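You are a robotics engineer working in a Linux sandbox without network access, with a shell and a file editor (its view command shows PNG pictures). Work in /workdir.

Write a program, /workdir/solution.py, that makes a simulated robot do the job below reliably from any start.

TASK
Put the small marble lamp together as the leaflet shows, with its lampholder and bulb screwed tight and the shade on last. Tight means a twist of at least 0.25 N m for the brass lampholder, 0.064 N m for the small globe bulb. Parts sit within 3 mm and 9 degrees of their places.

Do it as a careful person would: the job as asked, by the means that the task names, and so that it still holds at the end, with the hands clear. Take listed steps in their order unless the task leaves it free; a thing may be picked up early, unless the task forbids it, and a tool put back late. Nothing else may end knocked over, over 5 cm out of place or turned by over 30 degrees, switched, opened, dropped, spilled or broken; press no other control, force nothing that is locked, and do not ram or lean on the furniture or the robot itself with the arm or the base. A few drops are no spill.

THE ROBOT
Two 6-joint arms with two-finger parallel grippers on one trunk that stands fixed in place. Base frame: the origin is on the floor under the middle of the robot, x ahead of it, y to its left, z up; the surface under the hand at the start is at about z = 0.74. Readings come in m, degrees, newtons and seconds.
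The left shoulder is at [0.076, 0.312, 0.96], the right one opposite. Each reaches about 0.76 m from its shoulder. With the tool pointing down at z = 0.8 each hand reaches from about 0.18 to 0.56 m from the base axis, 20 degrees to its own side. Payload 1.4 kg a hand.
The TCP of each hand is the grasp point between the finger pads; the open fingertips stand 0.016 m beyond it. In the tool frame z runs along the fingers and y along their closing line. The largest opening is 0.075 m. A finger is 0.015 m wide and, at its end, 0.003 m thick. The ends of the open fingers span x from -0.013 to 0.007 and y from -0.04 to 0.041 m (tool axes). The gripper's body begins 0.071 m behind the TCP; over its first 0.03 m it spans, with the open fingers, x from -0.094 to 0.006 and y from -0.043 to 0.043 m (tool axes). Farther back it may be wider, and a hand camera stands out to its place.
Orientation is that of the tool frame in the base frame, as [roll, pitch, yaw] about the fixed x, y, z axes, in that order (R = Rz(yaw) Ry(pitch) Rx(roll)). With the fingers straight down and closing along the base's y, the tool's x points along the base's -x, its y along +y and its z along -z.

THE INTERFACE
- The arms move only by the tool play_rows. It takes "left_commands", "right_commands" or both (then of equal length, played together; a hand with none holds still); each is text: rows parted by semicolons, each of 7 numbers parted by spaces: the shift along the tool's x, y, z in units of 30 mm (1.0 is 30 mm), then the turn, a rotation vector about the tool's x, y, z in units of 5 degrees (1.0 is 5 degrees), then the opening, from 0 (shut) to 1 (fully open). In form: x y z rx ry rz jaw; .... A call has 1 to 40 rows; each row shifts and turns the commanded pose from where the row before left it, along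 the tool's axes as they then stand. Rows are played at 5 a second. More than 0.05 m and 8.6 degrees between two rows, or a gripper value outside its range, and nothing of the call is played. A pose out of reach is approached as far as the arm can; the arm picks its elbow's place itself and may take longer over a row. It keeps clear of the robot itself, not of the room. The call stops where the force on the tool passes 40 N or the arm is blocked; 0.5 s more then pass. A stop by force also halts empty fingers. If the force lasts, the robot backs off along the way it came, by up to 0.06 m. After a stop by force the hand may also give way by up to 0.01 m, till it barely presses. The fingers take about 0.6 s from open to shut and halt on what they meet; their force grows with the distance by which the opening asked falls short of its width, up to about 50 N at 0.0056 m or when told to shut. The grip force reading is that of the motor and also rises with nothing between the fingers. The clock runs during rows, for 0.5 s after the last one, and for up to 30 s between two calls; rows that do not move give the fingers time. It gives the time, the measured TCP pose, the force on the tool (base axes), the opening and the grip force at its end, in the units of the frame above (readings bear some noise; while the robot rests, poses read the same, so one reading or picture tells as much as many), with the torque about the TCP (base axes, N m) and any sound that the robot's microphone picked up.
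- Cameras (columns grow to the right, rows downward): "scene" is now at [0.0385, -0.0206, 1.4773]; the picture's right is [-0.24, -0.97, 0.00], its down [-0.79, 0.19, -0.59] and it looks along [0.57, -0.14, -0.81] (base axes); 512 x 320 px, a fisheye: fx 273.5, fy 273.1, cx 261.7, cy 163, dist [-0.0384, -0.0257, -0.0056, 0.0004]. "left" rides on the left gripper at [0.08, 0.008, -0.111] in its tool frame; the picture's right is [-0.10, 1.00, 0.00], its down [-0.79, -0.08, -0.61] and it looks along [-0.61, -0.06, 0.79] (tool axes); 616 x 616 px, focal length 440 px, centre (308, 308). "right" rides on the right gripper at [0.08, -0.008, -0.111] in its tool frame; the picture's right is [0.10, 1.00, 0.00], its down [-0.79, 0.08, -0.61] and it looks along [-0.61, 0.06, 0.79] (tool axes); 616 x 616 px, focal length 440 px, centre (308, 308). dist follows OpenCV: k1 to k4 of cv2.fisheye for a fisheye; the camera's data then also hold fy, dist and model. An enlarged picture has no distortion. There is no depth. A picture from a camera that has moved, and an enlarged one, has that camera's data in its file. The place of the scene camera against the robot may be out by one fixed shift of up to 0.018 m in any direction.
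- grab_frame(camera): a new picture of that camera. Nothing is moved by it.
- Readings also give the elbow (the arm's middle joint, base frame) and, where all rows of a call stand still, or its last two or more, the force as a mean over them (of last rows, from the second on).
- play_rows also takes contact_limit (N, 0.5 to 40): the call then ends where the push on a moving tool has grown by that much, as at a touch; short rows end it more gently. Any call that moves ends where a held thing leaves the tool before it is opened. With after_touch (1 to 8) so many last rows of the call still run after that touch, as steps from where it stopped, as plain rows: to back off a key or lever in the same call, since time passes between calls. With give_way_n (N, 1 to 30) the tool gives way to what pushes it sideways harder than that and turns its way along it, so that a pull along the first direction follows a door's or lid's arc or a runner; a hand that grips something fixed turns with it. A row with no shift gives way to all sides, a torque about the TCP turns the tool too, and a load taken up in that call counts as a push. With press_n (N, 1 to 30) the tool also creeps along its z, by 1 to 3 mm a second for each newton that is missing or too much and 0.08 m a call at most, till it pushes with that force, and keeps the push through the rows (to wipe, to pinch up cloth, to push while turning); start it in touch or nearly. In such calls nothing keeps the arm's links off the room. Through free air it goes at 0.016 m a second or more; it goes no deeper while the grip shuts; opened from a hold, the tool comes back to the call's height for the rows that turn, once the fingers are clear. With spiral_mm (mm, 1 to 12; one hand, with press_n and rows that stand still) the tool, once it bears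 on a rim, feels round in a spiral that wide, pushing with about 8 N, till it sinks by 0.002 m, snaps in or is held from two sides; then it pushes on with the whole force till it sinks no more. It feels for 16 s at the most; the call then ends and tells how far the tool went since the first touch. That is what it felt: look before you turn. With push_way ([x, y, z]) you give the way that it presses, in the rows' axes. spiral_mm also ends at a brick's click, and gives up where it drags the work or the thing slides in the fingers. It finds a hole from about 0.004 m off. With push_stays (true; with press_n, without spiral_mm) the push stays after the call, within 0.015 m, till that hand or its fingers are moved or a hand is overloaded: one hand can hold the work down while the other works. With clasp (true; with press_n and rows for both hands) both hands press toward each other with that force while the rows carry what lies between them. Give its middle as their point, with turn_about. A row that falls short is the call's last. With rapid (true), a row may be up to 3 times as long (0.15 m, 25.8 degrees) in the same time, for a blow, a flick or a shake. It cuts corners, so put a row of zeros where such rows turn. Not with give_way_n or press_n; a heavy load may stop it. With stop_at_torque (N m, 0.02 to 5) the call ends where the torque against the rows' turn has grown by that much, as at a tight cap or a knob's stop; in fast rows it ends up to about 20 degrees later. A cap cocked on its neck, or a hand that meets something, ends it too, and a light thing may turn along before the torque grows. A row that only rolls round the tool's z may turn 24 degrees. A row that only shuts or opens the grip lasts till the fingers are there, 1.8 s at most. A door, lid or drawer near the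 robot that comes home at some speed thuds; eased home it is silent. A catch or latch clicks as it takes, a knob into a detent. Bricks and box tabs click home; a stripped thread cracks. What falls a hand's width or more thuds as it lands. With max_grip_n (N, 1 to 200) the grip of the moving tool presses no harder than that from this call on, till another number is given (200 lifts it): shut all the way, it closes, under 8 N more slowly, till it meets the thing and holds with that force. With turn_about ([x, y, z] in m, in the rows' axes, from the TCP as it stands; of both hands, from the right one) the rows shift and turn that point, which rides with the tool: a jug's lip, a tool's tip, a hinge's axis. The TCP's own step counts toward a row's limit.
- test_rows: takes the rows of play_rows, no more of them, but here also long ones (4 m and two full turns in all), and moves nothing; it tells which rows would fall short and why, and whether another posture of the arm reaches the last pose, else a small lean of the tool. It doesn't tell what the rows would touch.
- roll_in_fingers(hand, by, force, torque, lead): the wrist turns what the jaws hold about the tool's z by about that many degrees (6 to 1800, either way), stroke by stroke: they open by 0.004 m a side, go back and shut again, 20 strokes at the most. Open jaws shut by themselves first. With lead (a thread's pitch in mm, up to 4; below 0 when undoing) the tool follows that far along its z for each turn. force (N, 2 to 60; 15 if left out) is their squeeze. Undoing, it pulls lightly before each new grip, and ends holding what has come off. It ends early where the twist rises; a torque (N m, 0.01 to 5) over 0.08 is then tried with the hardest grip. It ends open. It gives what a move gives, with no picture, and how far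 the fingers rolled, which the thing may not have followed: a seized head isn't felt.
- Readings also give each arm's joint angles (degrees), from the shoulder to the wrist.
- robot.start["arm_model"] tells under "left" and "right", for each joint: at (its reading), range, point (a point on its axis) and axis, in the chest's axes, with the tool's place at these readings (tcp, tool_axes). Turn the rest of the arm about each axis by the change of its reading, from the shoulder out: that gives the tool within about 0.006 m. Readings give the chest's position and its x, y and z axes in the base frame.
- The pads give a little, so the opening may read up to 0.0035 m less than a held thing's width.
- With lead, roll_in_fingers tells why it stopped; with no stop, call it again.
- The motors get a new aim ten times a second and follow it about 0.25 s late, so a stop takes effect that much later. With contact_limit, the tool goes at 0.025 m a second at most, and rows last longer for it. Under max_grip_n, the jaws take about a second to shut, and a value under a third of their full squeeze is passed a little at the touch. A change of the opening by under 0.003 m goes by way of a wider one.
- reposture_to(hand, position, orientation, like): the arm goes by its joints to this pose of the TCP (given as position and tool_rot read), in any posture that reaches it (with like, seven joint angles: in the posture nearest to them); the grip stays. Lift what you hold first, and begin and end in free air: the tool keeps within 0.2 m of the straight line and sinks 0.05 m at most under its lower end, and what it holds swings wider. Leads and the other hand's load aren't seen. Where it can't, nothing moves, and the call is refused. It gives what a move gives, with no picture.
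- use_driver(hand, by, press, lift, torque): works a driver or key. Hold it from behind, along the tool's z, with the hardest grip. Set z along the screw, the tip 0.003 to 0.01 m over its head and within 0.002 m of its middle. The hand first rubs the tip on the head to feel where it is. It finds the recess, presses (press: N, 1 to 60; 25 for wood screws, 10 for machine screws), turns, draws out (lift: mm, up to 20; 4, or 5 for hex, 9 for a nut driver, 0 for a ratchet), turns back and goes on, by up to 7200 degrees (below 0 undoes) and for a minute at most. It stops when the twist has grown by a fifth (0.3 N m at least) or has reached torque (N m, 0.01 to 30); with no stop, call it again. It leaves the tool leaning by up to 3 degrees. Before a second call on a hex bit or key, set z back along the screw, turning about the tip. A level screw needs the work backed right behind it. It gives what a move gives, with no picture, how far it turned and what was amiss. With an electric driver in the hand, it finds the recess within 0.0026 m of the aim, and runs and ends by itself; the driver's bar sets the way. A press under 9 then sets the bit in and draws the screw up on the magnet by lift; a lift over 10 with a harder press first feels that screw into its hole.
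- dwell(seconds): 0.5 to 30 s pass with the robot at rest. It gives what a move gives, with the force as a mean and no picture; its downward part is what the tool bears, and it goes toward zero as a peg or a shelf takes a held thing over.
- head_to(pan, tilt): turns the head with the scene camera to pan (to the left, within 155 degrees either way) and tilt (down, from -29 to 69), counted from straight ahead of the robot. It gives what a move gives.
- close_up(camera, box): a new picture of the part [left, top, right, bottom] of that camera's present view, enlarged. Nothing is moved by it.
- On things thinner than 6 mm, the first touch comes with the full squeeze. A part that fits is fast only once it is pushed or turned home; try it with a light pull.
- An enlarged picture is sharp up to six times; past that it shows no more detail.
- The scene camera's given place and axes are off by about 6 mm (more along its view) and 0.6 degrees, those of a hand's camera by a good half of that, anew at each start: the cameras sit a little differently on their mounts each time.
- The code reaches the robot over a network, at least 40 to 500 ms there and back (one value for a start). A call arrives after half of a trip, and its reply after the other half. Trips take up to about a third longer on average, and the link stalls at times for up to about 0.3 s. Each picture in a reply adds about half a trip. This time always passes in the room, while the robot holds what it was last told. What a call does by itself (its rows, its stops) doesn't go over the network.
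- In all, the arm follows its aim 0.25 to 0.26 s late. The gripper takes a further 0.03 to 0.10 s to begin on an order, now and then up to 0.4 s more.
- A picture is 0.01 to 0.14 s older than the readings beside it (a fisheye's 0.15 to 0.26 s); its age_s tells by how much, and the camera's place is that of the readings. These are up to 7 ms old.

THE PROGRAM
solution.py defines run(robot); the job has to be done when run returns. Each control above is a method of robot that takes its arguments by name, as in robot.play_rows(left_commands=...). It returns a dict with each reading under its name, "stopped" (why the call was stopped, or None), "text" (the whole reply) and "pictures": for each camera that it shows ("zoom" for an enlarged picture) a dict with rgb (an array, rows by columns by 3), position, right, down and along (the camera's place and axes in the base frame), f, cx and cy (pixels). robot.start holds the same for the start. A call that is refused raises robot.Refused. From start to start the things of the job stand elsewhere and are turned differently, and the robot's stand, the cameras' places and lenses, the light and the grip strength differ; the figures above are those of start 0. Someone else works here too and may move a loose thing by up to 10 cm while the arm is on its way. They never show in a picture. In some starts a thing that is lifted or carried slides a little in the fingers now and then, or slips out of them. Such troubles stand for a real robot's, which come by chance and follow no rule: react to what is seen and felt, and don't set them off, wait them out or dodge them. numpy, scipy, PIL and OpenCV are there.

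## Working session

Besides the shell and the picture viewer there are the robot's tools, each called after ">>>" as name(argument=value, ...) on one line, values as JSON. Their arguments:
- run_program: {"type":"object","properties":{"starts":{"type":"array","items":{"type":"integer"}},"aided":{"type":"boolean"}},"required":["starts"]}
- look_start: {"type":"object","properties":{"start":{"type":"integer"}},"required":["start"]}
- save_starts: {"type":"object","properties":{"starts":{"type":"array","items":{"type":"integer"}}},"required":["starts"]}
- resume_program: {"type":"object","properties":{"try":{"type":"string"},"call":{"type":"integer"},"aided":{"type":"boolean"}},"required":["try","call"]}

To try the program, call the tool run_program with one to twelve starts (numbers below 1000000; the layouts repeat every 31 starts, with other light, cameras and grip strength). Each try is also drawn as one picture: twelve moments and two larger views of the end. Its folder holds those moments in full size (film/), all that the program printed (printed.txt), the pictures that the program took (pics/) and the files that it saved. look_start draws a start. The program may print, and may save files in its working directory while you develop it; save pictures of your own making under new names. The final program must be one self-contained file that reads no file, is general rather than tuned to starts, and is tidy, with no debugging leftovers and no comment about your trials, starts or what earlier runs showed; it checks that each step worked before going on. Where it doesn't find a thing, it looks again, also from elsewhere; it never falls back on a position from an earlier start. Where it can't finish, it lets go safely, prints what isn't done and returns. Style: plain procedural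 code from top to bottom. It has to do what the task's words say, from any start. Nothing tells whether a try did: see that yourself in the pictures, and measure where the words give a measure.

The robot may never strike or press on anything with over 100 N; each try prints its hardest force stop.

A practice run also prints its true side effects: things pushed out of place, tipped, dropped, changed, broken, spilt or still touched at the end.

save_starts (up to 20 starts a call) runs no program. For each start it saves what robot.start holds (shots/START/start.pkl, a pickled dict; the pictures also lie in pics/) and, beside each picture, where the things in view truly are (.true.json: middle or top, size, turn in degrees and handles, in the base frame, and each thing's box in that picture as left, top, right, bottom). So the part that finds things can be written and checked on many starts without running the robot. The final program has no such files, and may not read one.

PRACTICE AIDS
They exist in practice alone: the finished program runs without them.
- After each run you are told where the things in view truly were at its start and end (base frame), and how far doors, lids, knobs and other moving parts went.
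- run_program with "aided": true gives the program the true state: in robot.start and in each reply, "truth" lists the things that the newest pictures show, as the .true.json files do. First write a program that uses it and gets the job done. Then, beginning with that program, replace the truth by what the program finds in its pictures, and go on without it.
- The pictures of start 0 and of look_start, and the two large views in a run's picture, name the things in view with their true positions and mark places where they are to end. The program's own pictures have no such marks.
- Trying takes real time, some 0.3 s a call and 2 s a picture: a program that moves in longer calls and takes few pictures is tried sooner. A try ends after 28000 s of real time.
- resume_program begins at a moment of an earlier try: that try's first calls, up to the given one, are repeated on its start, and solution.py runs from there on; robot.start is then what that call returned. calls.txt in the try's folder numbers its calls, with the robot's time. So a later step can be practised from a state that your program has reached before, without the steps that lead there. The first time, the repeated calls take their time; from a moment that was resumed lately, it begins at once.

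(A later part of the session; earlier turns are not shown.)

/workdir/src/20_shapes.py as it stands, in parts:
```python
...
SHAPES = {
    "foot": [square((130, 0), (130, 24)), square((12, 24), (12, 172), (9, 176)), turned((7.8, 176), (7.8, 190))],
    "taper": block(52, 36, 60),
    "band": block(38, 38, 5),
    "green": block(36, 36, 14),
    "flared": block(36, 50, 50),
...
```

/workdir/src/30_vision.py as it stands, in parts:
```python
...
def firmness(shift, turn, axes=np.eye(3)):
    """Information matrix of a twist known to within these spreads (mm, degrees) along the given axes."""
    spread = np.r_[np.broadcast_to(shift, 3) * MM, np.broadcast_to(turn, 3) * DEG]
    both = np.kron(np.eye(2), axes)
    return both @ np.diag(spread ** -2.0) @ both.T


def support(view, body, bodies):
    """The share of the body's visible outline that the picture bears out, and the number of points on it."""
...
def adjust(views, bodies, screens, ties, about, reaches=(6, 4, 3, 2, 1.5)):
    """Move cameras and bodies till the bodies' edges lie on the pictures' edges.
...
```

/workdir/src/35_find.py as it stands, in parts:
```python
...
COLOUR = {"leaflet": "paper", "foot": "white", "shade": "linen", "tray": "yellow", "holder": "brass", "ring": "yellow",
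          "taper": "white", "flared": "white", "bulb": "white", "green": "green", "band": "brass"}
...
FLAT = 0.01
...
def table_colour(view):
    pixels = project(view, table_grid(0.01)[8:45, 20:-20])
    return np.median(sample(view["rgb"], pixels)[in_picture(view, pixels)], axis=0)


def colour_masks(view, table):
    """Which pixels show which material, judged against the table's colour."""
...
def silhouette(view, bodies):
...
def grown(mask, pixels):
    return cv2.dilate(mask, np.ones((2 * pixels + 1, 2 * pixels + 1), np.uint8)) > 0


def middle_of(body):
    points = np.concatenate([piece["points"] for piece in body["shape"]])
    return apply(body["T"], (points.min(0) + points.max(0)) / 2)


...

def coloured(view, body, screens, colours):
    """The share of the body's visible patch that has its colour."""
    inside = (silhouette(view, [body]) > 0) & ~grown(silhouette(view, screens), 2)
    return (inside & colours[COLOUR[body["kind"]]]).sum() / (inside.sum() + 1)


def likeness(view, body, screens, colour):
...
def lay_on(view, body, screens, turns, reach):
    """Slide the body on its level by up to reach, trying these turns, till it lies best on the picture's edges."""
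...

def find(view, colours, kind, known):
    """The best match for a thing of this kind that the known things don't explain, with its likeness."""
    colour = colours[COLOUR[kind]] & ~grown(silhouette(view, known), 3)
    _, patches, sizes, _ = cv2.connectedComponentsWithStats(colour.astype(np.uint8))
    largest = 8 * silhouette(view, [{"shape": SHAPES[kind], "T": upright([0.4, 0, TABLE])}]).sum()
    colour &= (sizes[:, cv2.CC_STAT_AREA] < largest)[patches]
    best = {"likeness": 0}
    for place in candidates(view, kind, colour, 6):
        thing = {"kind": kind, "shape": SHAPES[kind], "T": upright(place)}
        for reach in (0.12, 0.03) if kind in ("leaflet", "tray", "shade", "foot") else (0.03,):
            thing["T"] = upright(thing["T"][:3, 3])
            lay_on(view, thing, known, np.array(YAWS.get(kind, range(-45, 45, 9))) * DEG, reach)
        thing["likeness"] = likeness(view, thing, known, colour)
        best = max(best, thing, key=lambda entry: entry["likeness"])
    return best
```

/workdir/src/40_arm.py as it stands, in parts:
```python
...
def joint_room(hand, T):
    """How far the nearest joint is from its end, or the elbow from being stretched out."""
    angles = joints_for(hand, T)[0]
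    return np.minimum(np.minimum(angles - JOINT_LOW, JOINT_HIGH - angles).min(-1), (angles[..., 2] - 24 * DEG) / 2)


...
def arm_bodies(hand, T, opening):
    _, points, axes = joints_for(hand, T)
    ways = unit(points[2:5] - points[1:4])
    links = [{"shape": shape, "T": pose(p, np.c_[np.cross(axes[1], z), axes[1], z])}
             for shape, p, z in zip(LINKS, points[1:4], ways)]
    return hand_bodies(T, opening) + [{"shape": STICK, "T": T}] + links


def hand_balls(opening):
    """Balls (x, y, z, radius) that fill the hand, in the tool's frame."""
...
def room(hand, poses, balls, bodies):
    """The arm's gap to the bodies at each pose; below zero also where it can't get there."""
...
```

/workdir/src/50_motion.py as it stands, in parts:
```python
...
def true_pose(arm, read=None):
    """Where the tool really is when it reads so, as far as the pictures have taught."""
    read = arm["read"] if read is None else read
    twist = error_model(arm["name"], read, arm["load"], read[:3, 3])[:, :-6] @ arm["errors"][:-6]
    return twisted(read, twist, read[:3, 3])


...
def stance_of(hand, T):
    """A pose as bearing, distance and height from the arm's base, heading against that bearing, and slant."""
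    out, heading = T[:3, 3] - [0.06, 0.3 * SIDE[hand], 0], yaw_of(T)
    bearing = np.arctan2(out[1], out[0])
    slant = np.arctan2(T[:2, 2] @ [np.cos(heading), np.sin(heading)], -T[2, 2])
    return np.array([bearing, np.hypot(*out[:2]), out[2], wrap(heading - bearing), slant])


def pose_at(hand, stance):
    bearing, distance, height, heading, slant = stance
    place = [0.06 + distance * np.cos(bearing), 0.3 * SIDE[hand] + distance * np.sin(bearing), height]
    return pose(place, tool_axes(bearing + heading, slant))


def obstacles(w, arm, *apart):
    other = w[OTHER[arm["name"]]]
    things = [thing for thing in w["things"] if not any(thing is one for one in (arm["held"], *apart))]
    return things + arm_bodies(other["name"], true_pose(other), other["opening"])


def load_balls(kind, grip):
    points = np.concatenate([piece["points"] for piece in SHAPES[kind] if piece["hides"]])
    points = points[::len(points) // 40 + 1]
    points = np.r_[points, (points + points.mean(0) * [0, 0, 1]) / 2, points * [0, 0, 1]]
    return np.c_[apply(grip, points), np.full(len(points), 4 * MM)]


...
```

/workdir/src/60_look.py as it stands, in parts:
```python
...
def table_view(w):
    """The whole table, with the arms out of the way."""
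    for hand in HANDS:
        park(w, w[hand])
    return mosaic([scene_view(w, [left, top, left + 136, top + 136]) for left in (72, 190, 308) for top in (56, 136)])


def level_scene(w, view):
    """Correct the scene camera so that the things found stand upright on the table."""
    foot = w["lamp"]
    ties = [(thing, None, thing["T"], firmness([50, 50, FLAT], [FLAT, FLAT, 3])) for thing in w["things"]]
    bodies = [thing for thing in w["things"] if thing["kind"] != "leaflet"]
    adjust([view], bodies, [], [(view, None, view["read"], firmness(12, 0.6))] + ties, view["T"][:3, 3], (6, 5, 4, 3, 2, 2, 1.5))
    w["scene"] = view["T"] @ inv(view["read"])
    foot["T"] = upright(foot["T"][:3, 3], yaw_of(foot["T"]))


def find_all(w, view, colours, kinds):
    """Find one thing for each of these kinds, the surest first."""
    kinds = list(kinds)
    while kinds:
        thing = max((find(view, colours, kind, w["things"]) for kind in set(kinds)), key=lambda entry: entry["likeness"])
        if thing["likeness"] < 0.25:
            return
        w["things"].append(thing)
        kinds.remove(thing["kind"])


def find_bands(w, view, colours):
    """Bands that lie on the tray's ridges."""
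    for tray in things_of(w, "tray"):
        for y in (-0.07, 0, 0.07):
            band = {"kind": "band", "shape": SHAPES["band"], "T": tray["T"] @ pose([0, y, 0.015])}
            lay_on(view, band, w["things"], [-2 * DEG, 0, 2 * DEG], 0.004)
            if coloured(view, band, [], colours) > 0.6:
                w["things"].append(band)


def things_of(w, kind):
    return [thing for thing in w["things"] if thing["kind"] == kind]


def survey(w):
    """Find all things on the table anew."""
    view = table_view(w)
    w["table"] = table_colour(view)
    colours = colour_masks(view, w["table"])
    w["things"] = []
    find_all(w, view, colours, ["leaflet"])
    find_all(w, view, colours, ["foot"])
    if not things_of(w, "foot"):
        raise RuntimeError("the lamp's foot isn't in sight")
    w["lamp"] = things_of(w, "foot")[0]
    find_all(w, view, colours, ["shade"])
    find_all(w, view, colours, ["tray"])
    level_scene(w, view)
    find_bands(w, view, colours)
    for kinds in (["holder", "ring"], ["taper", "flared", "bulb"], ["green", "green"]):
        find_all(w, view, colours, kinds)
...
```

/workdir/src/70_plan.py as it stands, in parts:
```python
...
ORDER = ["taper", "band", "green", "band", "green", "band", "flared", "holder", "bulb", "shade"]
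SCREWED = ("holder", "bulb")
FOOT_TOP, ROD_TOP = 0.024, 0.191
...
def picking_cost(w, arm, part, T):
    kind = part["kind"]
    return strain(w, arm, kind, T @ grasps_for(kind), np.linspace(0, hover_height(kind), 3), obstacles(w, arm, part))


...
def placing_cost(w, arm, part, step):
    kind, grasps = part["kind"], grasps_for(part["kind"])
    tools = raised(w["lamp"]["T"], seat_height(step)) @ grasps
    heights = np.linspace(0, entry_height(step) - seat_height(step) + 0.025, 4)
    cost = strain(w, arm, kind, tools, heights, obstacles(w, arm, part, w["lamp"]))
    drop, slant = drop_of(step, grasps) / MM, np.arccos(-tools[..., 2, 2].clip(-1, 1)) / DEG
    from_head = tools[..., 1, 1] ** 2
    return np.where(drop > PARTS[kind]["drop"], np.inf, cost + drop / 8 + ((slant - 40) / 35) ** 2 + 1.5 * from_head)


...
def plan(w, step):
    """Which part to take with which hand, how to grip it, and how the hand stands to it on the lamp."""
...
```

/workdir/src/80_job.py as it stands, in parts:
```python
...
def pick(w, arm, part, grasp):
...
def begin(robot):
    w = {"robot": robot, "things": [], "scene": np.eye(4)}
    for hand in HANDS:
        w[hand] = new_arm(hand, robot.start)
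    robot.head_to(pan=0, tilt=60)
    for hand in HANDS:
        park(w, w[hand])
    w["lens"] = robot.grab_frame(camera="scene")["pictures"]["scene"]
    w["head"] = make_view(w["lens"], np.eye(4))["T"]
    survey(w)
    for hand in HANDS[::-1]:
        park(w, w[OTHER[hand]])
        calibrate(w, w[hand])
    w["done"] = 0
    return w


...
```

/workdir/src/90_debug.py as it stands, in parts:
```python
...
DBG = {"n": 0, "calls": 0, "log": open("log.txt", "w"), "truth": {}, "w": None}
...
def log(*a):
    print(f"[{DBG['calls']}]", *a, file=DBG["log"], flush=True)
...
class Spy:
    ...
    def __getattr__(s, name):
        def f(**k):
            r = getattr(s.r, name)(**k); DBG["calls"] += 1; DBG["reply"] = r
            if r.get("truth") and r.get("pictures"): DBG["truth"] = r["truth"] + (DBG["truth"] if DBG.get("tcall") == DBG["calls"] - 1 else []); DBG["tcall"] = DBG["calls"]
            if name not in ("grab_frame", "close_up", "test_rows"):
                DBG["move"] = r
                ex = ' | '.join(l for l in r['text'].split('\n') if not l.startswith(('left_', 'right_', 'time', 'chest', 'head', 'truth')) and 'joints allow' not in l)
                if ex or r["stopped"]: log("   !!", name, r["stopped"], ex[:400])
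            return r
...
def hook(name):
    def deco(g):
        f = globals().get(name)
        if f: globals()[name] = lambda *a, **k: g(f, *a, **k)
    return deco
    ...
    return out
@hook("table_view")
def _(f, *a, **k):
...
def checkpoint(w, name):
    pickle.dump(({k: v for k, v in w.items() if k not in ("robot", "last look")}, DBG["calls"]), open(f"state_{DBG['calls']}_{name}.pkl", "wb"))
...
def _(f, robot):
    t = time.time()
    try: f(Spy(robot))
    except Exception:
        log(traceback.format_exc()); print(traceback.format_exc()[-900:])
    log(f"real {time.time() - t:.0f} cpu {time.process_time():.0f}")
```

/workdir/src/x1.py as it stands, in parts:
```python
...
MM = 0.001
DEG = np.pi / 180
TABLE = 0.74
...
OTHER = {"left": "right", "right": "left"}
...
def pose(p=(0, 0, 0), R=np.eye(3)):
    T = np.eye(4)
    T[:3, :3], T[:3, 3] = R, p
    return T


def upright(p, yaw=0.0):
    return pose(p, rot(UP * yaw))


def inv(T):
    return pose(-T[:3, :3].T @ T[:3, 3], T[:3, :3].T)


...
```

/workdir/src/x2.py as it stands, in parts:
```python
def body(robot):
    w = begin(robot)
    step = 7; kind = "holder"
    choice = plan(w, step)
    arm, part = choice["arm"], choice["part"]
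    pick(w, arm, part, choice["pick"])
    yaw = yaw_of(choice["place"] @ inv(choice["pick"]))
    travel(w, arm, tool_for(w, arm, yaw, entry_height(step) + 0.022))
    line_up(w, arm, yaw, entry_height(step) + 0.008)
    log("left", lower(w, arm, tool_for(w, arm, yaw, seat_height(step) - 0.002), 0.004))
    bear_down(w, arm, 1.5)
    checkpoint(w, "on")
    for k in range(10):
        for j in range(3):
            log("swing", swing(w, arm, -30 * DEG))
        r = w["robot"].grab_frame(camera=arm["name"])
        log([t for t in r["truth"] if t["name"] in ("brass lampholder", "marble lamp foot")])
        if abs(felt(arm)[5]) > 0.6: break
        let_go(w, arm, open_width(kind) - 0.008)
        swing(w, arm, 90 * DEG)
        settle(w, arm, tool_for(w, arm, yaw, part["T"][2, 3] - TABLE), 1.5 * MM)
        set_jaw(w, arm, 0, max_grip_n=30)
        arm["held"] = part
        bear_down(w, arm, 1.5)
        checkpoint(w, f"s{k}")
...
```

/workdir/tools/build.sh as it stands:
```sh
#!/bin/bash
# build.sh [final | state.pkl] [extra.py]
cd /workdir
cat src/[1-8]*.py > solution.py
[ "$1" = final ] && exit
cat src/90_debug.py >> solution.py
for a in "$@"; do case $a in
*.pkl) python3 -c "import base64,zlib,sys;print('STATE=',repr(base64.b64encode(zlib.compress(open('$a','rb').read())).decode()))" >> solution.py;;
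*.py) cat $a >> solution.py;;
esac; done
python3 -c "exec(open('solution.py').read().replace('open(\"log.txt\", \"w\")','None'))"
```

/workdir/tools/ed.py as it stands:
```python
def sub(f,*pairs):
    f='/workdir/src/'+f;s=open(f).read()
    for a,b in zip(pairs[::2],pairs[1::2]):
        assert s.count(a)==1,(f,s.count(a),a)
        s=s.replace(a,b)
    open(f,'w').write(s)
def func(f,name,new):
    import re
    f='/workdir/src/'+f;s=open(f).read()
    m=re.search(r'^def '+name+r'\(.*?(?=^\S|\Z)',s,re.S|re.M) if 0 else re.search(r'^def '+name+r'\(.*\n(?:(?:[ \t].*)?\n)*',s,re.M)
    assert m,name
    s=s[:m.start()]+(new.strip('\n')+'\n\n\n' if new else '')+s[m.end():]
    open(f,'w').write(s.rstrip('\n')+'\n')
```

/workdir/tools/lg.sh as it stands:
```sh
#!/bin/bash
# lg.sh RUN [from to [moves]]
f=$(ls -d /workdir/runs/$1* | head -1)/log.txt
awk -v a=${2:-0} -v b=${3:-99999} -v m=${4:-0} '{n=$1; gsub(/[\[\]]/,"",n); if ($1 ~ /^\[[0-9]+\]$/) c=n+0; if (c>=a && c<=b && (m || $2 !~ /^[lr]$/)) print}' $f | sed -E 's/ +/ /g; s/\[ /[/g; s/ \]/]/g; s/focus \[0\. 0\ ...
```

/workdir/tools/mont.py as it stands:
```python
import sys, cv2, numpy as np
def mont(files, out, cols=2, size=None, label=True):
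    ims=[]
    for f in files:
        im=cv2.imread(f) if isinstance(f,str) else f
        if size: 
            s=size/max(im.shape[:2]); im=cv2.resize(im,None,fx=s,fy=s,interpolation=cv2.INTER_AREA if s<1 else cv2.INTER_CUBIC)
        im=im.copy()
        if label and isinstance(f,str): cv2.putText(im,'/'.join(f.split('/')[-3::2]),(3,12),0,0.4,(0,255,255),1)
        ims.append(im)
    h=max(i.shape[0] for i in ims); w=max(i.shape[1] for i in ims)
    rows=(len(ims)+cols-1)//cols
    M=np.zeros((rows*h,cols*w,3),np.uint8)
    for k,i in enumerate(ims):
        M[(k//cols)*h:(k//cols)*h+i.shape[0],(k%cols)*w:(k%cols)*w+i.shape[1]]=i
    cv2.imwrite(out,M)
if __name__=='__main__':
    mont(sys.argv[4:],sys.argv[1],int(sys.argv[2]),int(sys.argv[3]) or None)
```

```bash
cd /workdir/tools && cat > e1.py <<'EOF'
from ed import *
sub('35_find.py','''def find(view, colours, kind, known):''','''def find(view, colours, kind, shape, known):''',
'''[{"shape": SHAPES[kind], "T": upright([0.4, 0, TABLE])}]''','''[{"shape": shape, "T": upright([0.4, 0, TABLE])}]''',
'''thing = {"kind": kind, "shape": SHAPES[kind], "T": upright(place)}''','''thing = {"kind": kind, "shape": shape, "T": upright(place)}''')
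func('35_find.py','coloured','''
def coloured(view, body, screens, colours):
    """The share of the body's visible patch that has its colour; a hidden body passes."""
    inside = (silhouette(view, [body]) > 0) & ~grown(silhouette(view, screens), 2)
    return ((inside & colours[COLOUR[body["kind"]]]).sum() + 20) / (inside.sum() + 20)
''')
func('60_look.py','level_scene','''
def level_scene(w, view):
    """Correct the scene camera so that the things found stand upright on the table."""
    ties = [(thing, None, thing["T"], firmness([50, 50, FLAT], [FLAT, FLAT, 3])) for thing in w["things"]]
    bodies = [thing for thing in w["things"] if thing["kind"] != "leaflet"]
    adjust([view], bodies, [], [(view, None, view["read"], firmness(12, 0.6))] + ties, view["T"][:3, 3], (6, 5, 4, 3, 2, 2, 1.5))
    w["scene"] = view["T"] @ inv(view["read"])
''')
func('60_look.py','find_all','''
def things_of(w, kind):
    return [thing for thing in w["things"] if thing["kind"] == kind]


def missing(w, kind):
    """How many things of this kind should be on the table and aren't accounted for."""
    return (EXTRAS + ORDER[w["done"]:]).count(kind) - len(things_of(w, kind))


def find_all(w, view, colours, *kinds):
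    """Find the missing things of these kinds, the surest first."""
    while any(missing(w, kind) for kind in kinds):
        found = [find(view, colours, kind, w["lamp"]["shape"] if kind == "foot" else SHAPES[kind], w["things"])
                 for kind in kinds if missing(w, kind)]
        thing = max(found, key=lambda entry: entry["likeness"])
        if thing["likeness"] < 0.25:
            return
        w["things"].append(thing)
''')
func('60_look.py','find_bands','''
def find_bands(w, view, colours):
    """Bands that lie on the tray's ridges."""
    for tray in things_of(w, "tray"):
        for y in (-0.07, 0, 0.07):
            band = {"kind": "band", "shape": SHAPES["band"], "T": tray["T"] @ pose([0, y, 0.015])}
            lay_on(view, band, w["things"], [-2 * DEG, 0, 2 * DEG], 0.004)
            known = any(np.linalg.norm(middle_of(other) - middle_of(band)) < 0.02 for other in things_of(w, "band"))
            if missing(w, "band") and not known and coloured(view, band, [], colours) > 0.6:
                w["things"].append(band)


def in_place(view, thing, things, colours):
    others = [other for other in things if other is not thing and (other["kind"], thing["kind"]) != ("tray", "band")]
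    share, count = support(view, thing, things)
    return coloured(view, thing, others, colours) > 0.45 and (share > 0.4 or count < 8)
''')
s=open('/workdir/src/60_look.py').read()
a='''def things_of(w, kind):
    return [thing for thing in w["things"] if thing["kind"] == kind]


'''
i=s.rindex(a); s=s[:i]+s[i+len(a):]; open('/workdir/src/60_look.py','w').write(s)
func('60_look.py','survey','''
def survey(w, first=False):
    """Keep the things that still show where they were, and find the others."""
    view = table_view(w)
    colours = colour_masks(view, table_colour(view))
    w["things"] = [thing for thing in w["things"] if in_place(view, thing, w["things"], colours)]
    for kind in ("leaflet", "foot", "shade", "tray"):
        find_all(w, view, colours, kind)
    if missing(w, "foot"):
        raise RuntimeError("the lamp's foot isn't in sight")
    w["lamp"] = things_of(w, "foot")[0]
    if first:
        level_scene(w, view)
    find_bands(w, view, colours)
    for kinds in (["holder", "ring", "band"], ["taper", "flared", "bulb"], ["green"]):
        find_all(w, view, colours, *kinds)
    if first:
        level_scene(w, view)
''')
sub('70_plan.py','''SCREWED = ("holder", "bulb")''','''EXTRAS = ["leaflet", "foot", "tray", "ring"]
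SCREWED = ("holder", "bulb")''',
'''obstacles(w, arm, part))''','''things_but(w, part))''','''obstacles(w, arm, part, w["lamp"]))''','''things_but(w, part, w["lamp"]))''')
func('50_motion.py','obstacles','''
def things_but(w, *apart):
    return [thing for thing in w["things"] if not any(thing is one for one in apart)]


def obstacles(w, arm):
    other = w[OTHER[arm["name"]]]
    return things_but(w, arm["held"]) + arm_bodies(other["name"], true_pose(other), other["opening"])
''')
func('50_motion.py','route','''
def detours(start, end):
    """Lists of stances to pass on the way: none, ones over the top, and scattered ones."""
    found = [[]]
    for height in np.arange(max(start[2], end[2]), 1.2, 0.035):
        for distance in (1.0, 0.45, 0.36, 0.28):
            for calm in (1.0, 0.4):
                found.append([[s[0], min(s[1], distance), height, s[3] * calm, s[4] * calm + (1 - calm) * 45 * DEG]
                              for s in (start, end)])
    scatter = np.random.default_rng(0).normal(size=(150, 2, 5)) * [8 * DEG, 0.05, 0.08, 20 * DEG, 12 * DEG]
    scatter[..., 2] = np.abs(scatter[..., 2])
    return found + list(scatter + [start, end])


def route(w, arm, goal):
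    """Poses along a short way to the goal that keeps well clear of things and of the joints' ends."""
    hand, bodies = arm["name"], obstacles(w, arm)
    balls = hand_balls(max(arm["opening"], arm["jaw"]))
    if arm["held"]:
        balls = np.r_[balls, load_balls(arm["held"]["kind"], arm["grip"])]
    start, end = stance_of(hand, true_pose(arm)), stance_of(hand, goal)
    stride = np.array([3 * DEG, 0.02, 0.02, 5 * DEG, 5 * DEG]) * (0.8 if arm["held"] else 1.1)
    best = (np.inf, None)
    for detour in detours(start, end):
        stances = np.array([start, *detour, end])
        marks = np.r_[0, np.cumsum(np.abs(np.diff(stances, axis=0) / stride).max(1) + 1e-6)]
        if marks[-1] + 3 > best[0]:
            continue
        steps = np.linspace(0, marks[-1], int(marks[-1]) + 2)
        poses = np.array([pose_at(hand, stance) for stance in np.array([np.interp(steps, marks, s) for s in stances.T]).T])
        joints = joint_room(hand, poses)
        if joints.min() < min(joints[0], joints[-1], 9 * DEG) - 1 * DEG:
            continue
        gaps = room(hand, poses, balls, bodies)
        gaps[:2], gaps[-1] = gaps[:2].clip(0), max(gaps[-1], 0)
        wanted = np.minimum(np.minimum(gaps[0] + 0.004 * steps, gaps[-1] + 0.004 * steps[::-1]), 0.035)
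        if (gaps >= np.minimum(wanted / 2, 0.012) - 0.002).all():
            best = min(best, (marks[-1] + (wanted - gaps).max() / (0.4 * MM), poses), key=lambda entry: entry[0])
    if best[1] is None:
        raise RuntimeError(f"the {hand} arm has no free way")
    return [*best[1][1:-1], goal]
''')
sub('80_job.py','''    w = {"robot": robot, "things": [], "scene": np.eye(4)}''','''    w = {"robot": robot, "things": [], "scene": np.eye(4), "done": 0, "lamp": {"shape": SHAPES["foot"]}}''',
'''    survey(w)
''','''    survey(w, first=True)
''','''    w["done"] = 0
''','')
sub('90_debug.py','''            if name not in ("grab_frame"''','''            for t in r.get("truth") or [] if r.get("pictures") else []:
                old = DBG.setdefault("places", {}).setdefault(t["name"], [])
                if t["foot_top_z"][0] < 0.758 and not any(np.linalg.norm(np.array(t["centre"]) - c) < 0.004 for c in old):
                    if DBG["calls"] > 10 and old: log("   ** MOVED", t["name"], t["centre"], t["yaw"], t["tilt"])
                    old.append(np.array(t["centre"]))
            if name not in ("grab_frame"''',
'''@hook("table_view")''','''@hook("route")
def _(f, w, arm, goal):
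    t = time.process_time()
    try: return f(w, arm, goal)
    except RuntimeError: checkpoint(dict(w, goal=goal), "noway_" + arm["name"]); raise
    finally: DBG["route cpu"] = DBG.get("route cpu", 0) + time.process_time() - t
@hook("table_view")''','''cpu {time.process_time():.0f}")''','''cpu {time.process_time():.0f} routes {DBG.get('route cpu', 0):.0f}")''')
sub('x2.py','''    step = 7; kind = "holder"
''','''    step = 7; kind = "holder"
    survey(w)
''')
EOF
python3 e1.py && cd .. && tools/build.sh runs/014_start9/state_361_7.pkl src/x2.py
```

```text
(no output)
```

>>> resume_program(try="014_start9", call=361, aided=true)

```text
start 9: the program ran to its end; ended at 427 s after 9 calls; force stops 0; side effects: none; picture: runs/016_start9/film.png
truly, at the start (base frame, m): tall marble taper middle [0.345, 0.124, 0.77], turned -117.0 degrees; brass band middle [0.54, 0.315, 0.757], turned -90.0 degrees; brass band middle [0.54, 0.245, 0.757], turned -90.0 degrees; brass band middle [0.54, 0.175, 0.757], turned -90.0 degrees; green marble block middle [0.455, 0.266, 0.747], turned -163.0 degrees; green marble block middle [0.395, 0.402, 0.747], turned -165.0 degrees; flared marble block middle [0.342, 0.034, 0.765], turned 6.0 degrees; small linen lampshade middle [0.588, -0.354, 0.785], turned -151.0 degrees; brass lampholder middle [0.319, -0.074, 0.759], turned -84.0 degrees; small globe bulb middle [0.343, -0.29, 0.772], turned -163.0 degrees; marble lamp foot middle [0.455, -0.03, 0.835], turned -90.0 degrees
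truly, at the end (base frame, m): tall marble taper middle [0.455, -0.03, 0.794], turned 180.0 degrees; brass band middle [0.455, -0.03, 0.864], turned -180.0 degrees; brass band middle [0.455, -0.031, 0.845], turned -180.0 degrees; brass band middle [0.455, -0.03, 0.826], turned 180.0 degrees; green marble block middle [0.455, -0.03, 0.855], turned -179.0 degrees; green marble block middle [0.455, -0.03, 0.836], turned 90.0 degrees; flared marble block middle [0.455, -0.03, 0.892], turned 0.0 degrees; small linen lampshade middle [0.588, -0.354, 0.785], turned -151.0 degrees; brass lampholder middle [0.323, -0.155, 0.759], turned -67.0 degrees; small globe bulb middle [0.343, -0.29, 0.772], turned -163.0 degrees; marble lamp foot middle [0.455, -0.03, 0.835], turned -90.0 degrees
Traceback (most recent call last):
  File "solution.py", line 1410, in run
    try: body(Spy(robot))
         ~~~~^^^^^^^^^^^^
  File "solution.py", line 1389, in body
    pick(w, arm, part, choice["pick"])
    ~~~~^^^^^^^^^^^^^^^^^^^^^^^^^^^^^^
  File "solution.py", line 1189, in pick
    raise RuntimeError(f"the {kind} isn't where it was")
RuntimeError: the holder isn't where it was
```

```bash
cd /workdir && tools/lg.sh 016_start9 0 999 1 | cut -c1-200; ls runs/016_start9; python3 tools/mont.py v/a.png 1 1100 runs/016_start9/o*survey.jpg
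```

```text
[362] l t417 n35 true [171.2 559.7 978.7] yaw 49.8 lag [0.7 0.1 -1.7 0. -0.1 -0.3] F [0.3 0.1 -1.2] T [0.04 -0.01 -0.03] Tz -0.01 o 72.3 g 0.0 
[368] survey [1.3 1.2 10.7 -0.1 -0.1 0.]
[368] leaflet [747.6 34.4 740.] yaw -7.8 lean 0.0 0.69 
[368] foot [445.3 -32.7 740.] yaw -0.0 lean 0.0 0.51 
[368] shade [580.9 -359. 740.] yaw 0.6 lean 0.0 0.70 TRUE yaw -151.0 tilt 0 z [0.74 0.83] diff [-7.1 -5. 0.]
[368] tray [531.6 243.4 740.] yaw 0.2 lean 0.0 0.50 
[368] holder [309.6 -76.8 740.] yaw 0.1 lean 0.0 0.83 TRUE yaw -84.0 tilt 0 z [0.74 0.778] diff [-9.4 -2.8 0.]
[368] ring [390.8 -394.7 740.] yaw -0.1 lean 0.0 0.63 
[368] bulb [334. -294.3 740.] yaw -0.1 lean 0.0 0.55 TRUE yaw -163.0 tilt 0 z [0.74 0.804] diff [-9. -4.3 -0.]
[369] r t427 n36 true [309.3 -82.7 824.2] yaw 90.0 lag [-0.3 -1.2 0.1 -0.1 -0.1 -0.1] F [-0.2 -0.5 0.4] T [0.05 -0.05 -0.02] Tz 0.04 o 64.9 g 0.1 
[370] ** MOVED brass lampholder [0.323 -0.155 0.759] -67.0 0
[370] look right holder False [holder 0.03/257] tool [-0. 0. -0. 0. 0. 0.] 
[370] Traceback most recent call last:
 File "solution.py" line 1410 in run
 try: bodySpyrobot
 ~~~~^^^^^^^^^^^^
 File "solution.py" line 1389 in body
 pickw arm part choice["pick"]
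 ~~~~^^^^^^^^^^^^^^^^^^^^^^^^^^^^^^
 File "solution.py" line 1189 in pick
 raise RuntimeErrorf"the {kind} isnt where it was"
RuntimeError: the holder isnt where it was

calls.txt
film
film.png
log.txt
o0368_survey.jpg
o0370_look.jpg
pics
printed.txt
solution.py
```

View /workdir/v/a.png

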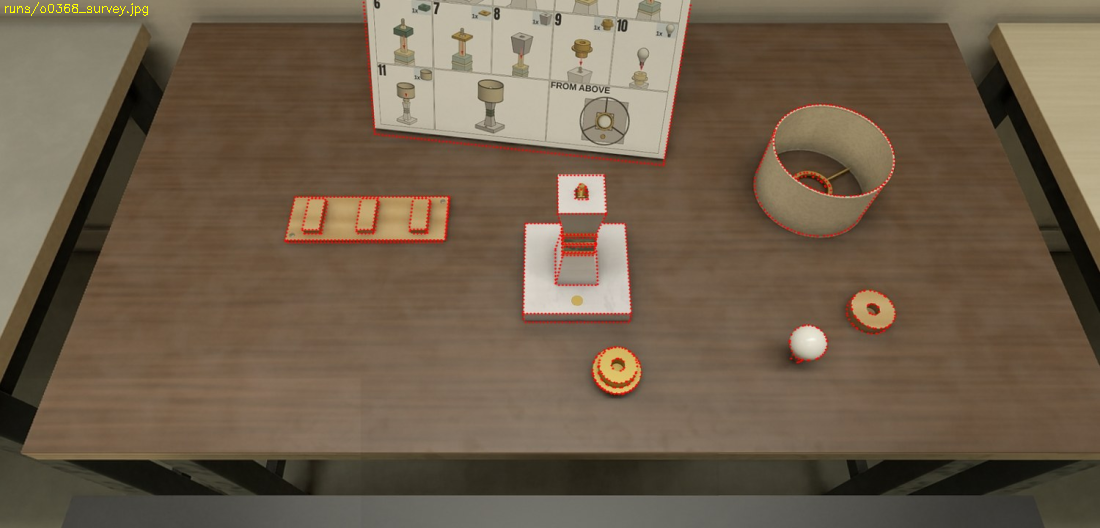

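```bash
cd /workdir/tools && cat > e1.py <<'EOF'
from ed import *
sub('x2.py','''    survey(w)
    choice = plan(w, step)
    arm, part = choice["arm"], choice["part"]
    pick(w, arm, part, choice["pick"])
''','''    for _ in range(2):
        choice = plan(w, step)
        arm, part = choice["arm"], choice["part"]
        try: pick(w, arm, part, choice["pick"]); break
        except RuntimeError as e: log(e); survey(w)
''')
EOF
python3 e1.py && cd .. && tools/build.sh runs/014_start9/state_361_7.pkl src/x2.py
```

```text
(no output)
```

>>> resume_program(try="014_start9", call=361, aided=true)

```text
start 9: the program ran to its end; ended at 624 s after 139 calls; force stops 0; side effects: lamp foot is still touched; picture: runs/017_start9/film.png
truly, at the start (base frame, m): tall marble taper middle [0.345, 0.124, 0.77], turned -117.0 degrees; brass band middle [0.54, 0.315, 0.757], turned -90.0 degrees; brass band middle [0.54, 0.245, 0.757], turned -90.0 degrees; brass band middle [0.54, 0.175, 0.757], turned -90.0 degrees; green marble block middle [0.455, 0.266, 0.747], turned -163.0 degrees; green marble block middle [0.395, 0.402, 0.747], turned -165.0 degrees; flared marble block middle [0.342, 0.034, 0.765], turned 6.0 degrees; small linen lampshade middle [0.588, -0.354, 0.785], turned -151.0 degrees; brass lampholder middle [0.319, -0.074, 0.759], turned -84.0 degrees; small globe bulb middle [0.343, -0.29, 0.772], turned -163.0 degrees; marble lamp foot middle [0.455, -0.03, 0.835], turned -90.0 degrees
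truly, at the end (base frame, m): tall marble taper middle [0.455, -0.03, 0.794], turned 180.0 degrees; brass band middle [0.455, -0.03, 0.864], turned 180.0 degrees; brass band middle [0.455, -0.03, 0.845], turned -180.0 degrees; brass band middle [0.455, -0.03, 0.826], turned 180.0 degrees; green marble block middle [0.455, -0.03, 0.855], turned -179.0 degrees; green marble block middle [0.455, -0.03, 0.836], turned 90.0 degrees; flared marble block middle [0.455, -0.03, 0.892], turned 0.0 degrees; small linen lampshade middle [0.588, -0.354, 0.785], turned -151.0 degrees; brass lampholder middle [0.294, -0.046, 0.764], turned -112.0 degrees; small globe bulb middle [0.343, -0.29, 0.772], turned -163.0 degrees; marble lamp foot middle [0.455, -0.03, 0.835], turned -90.0 degrees; leaflet middle [0.764, 0.036, 0.873], turned -98.0 degrees
```

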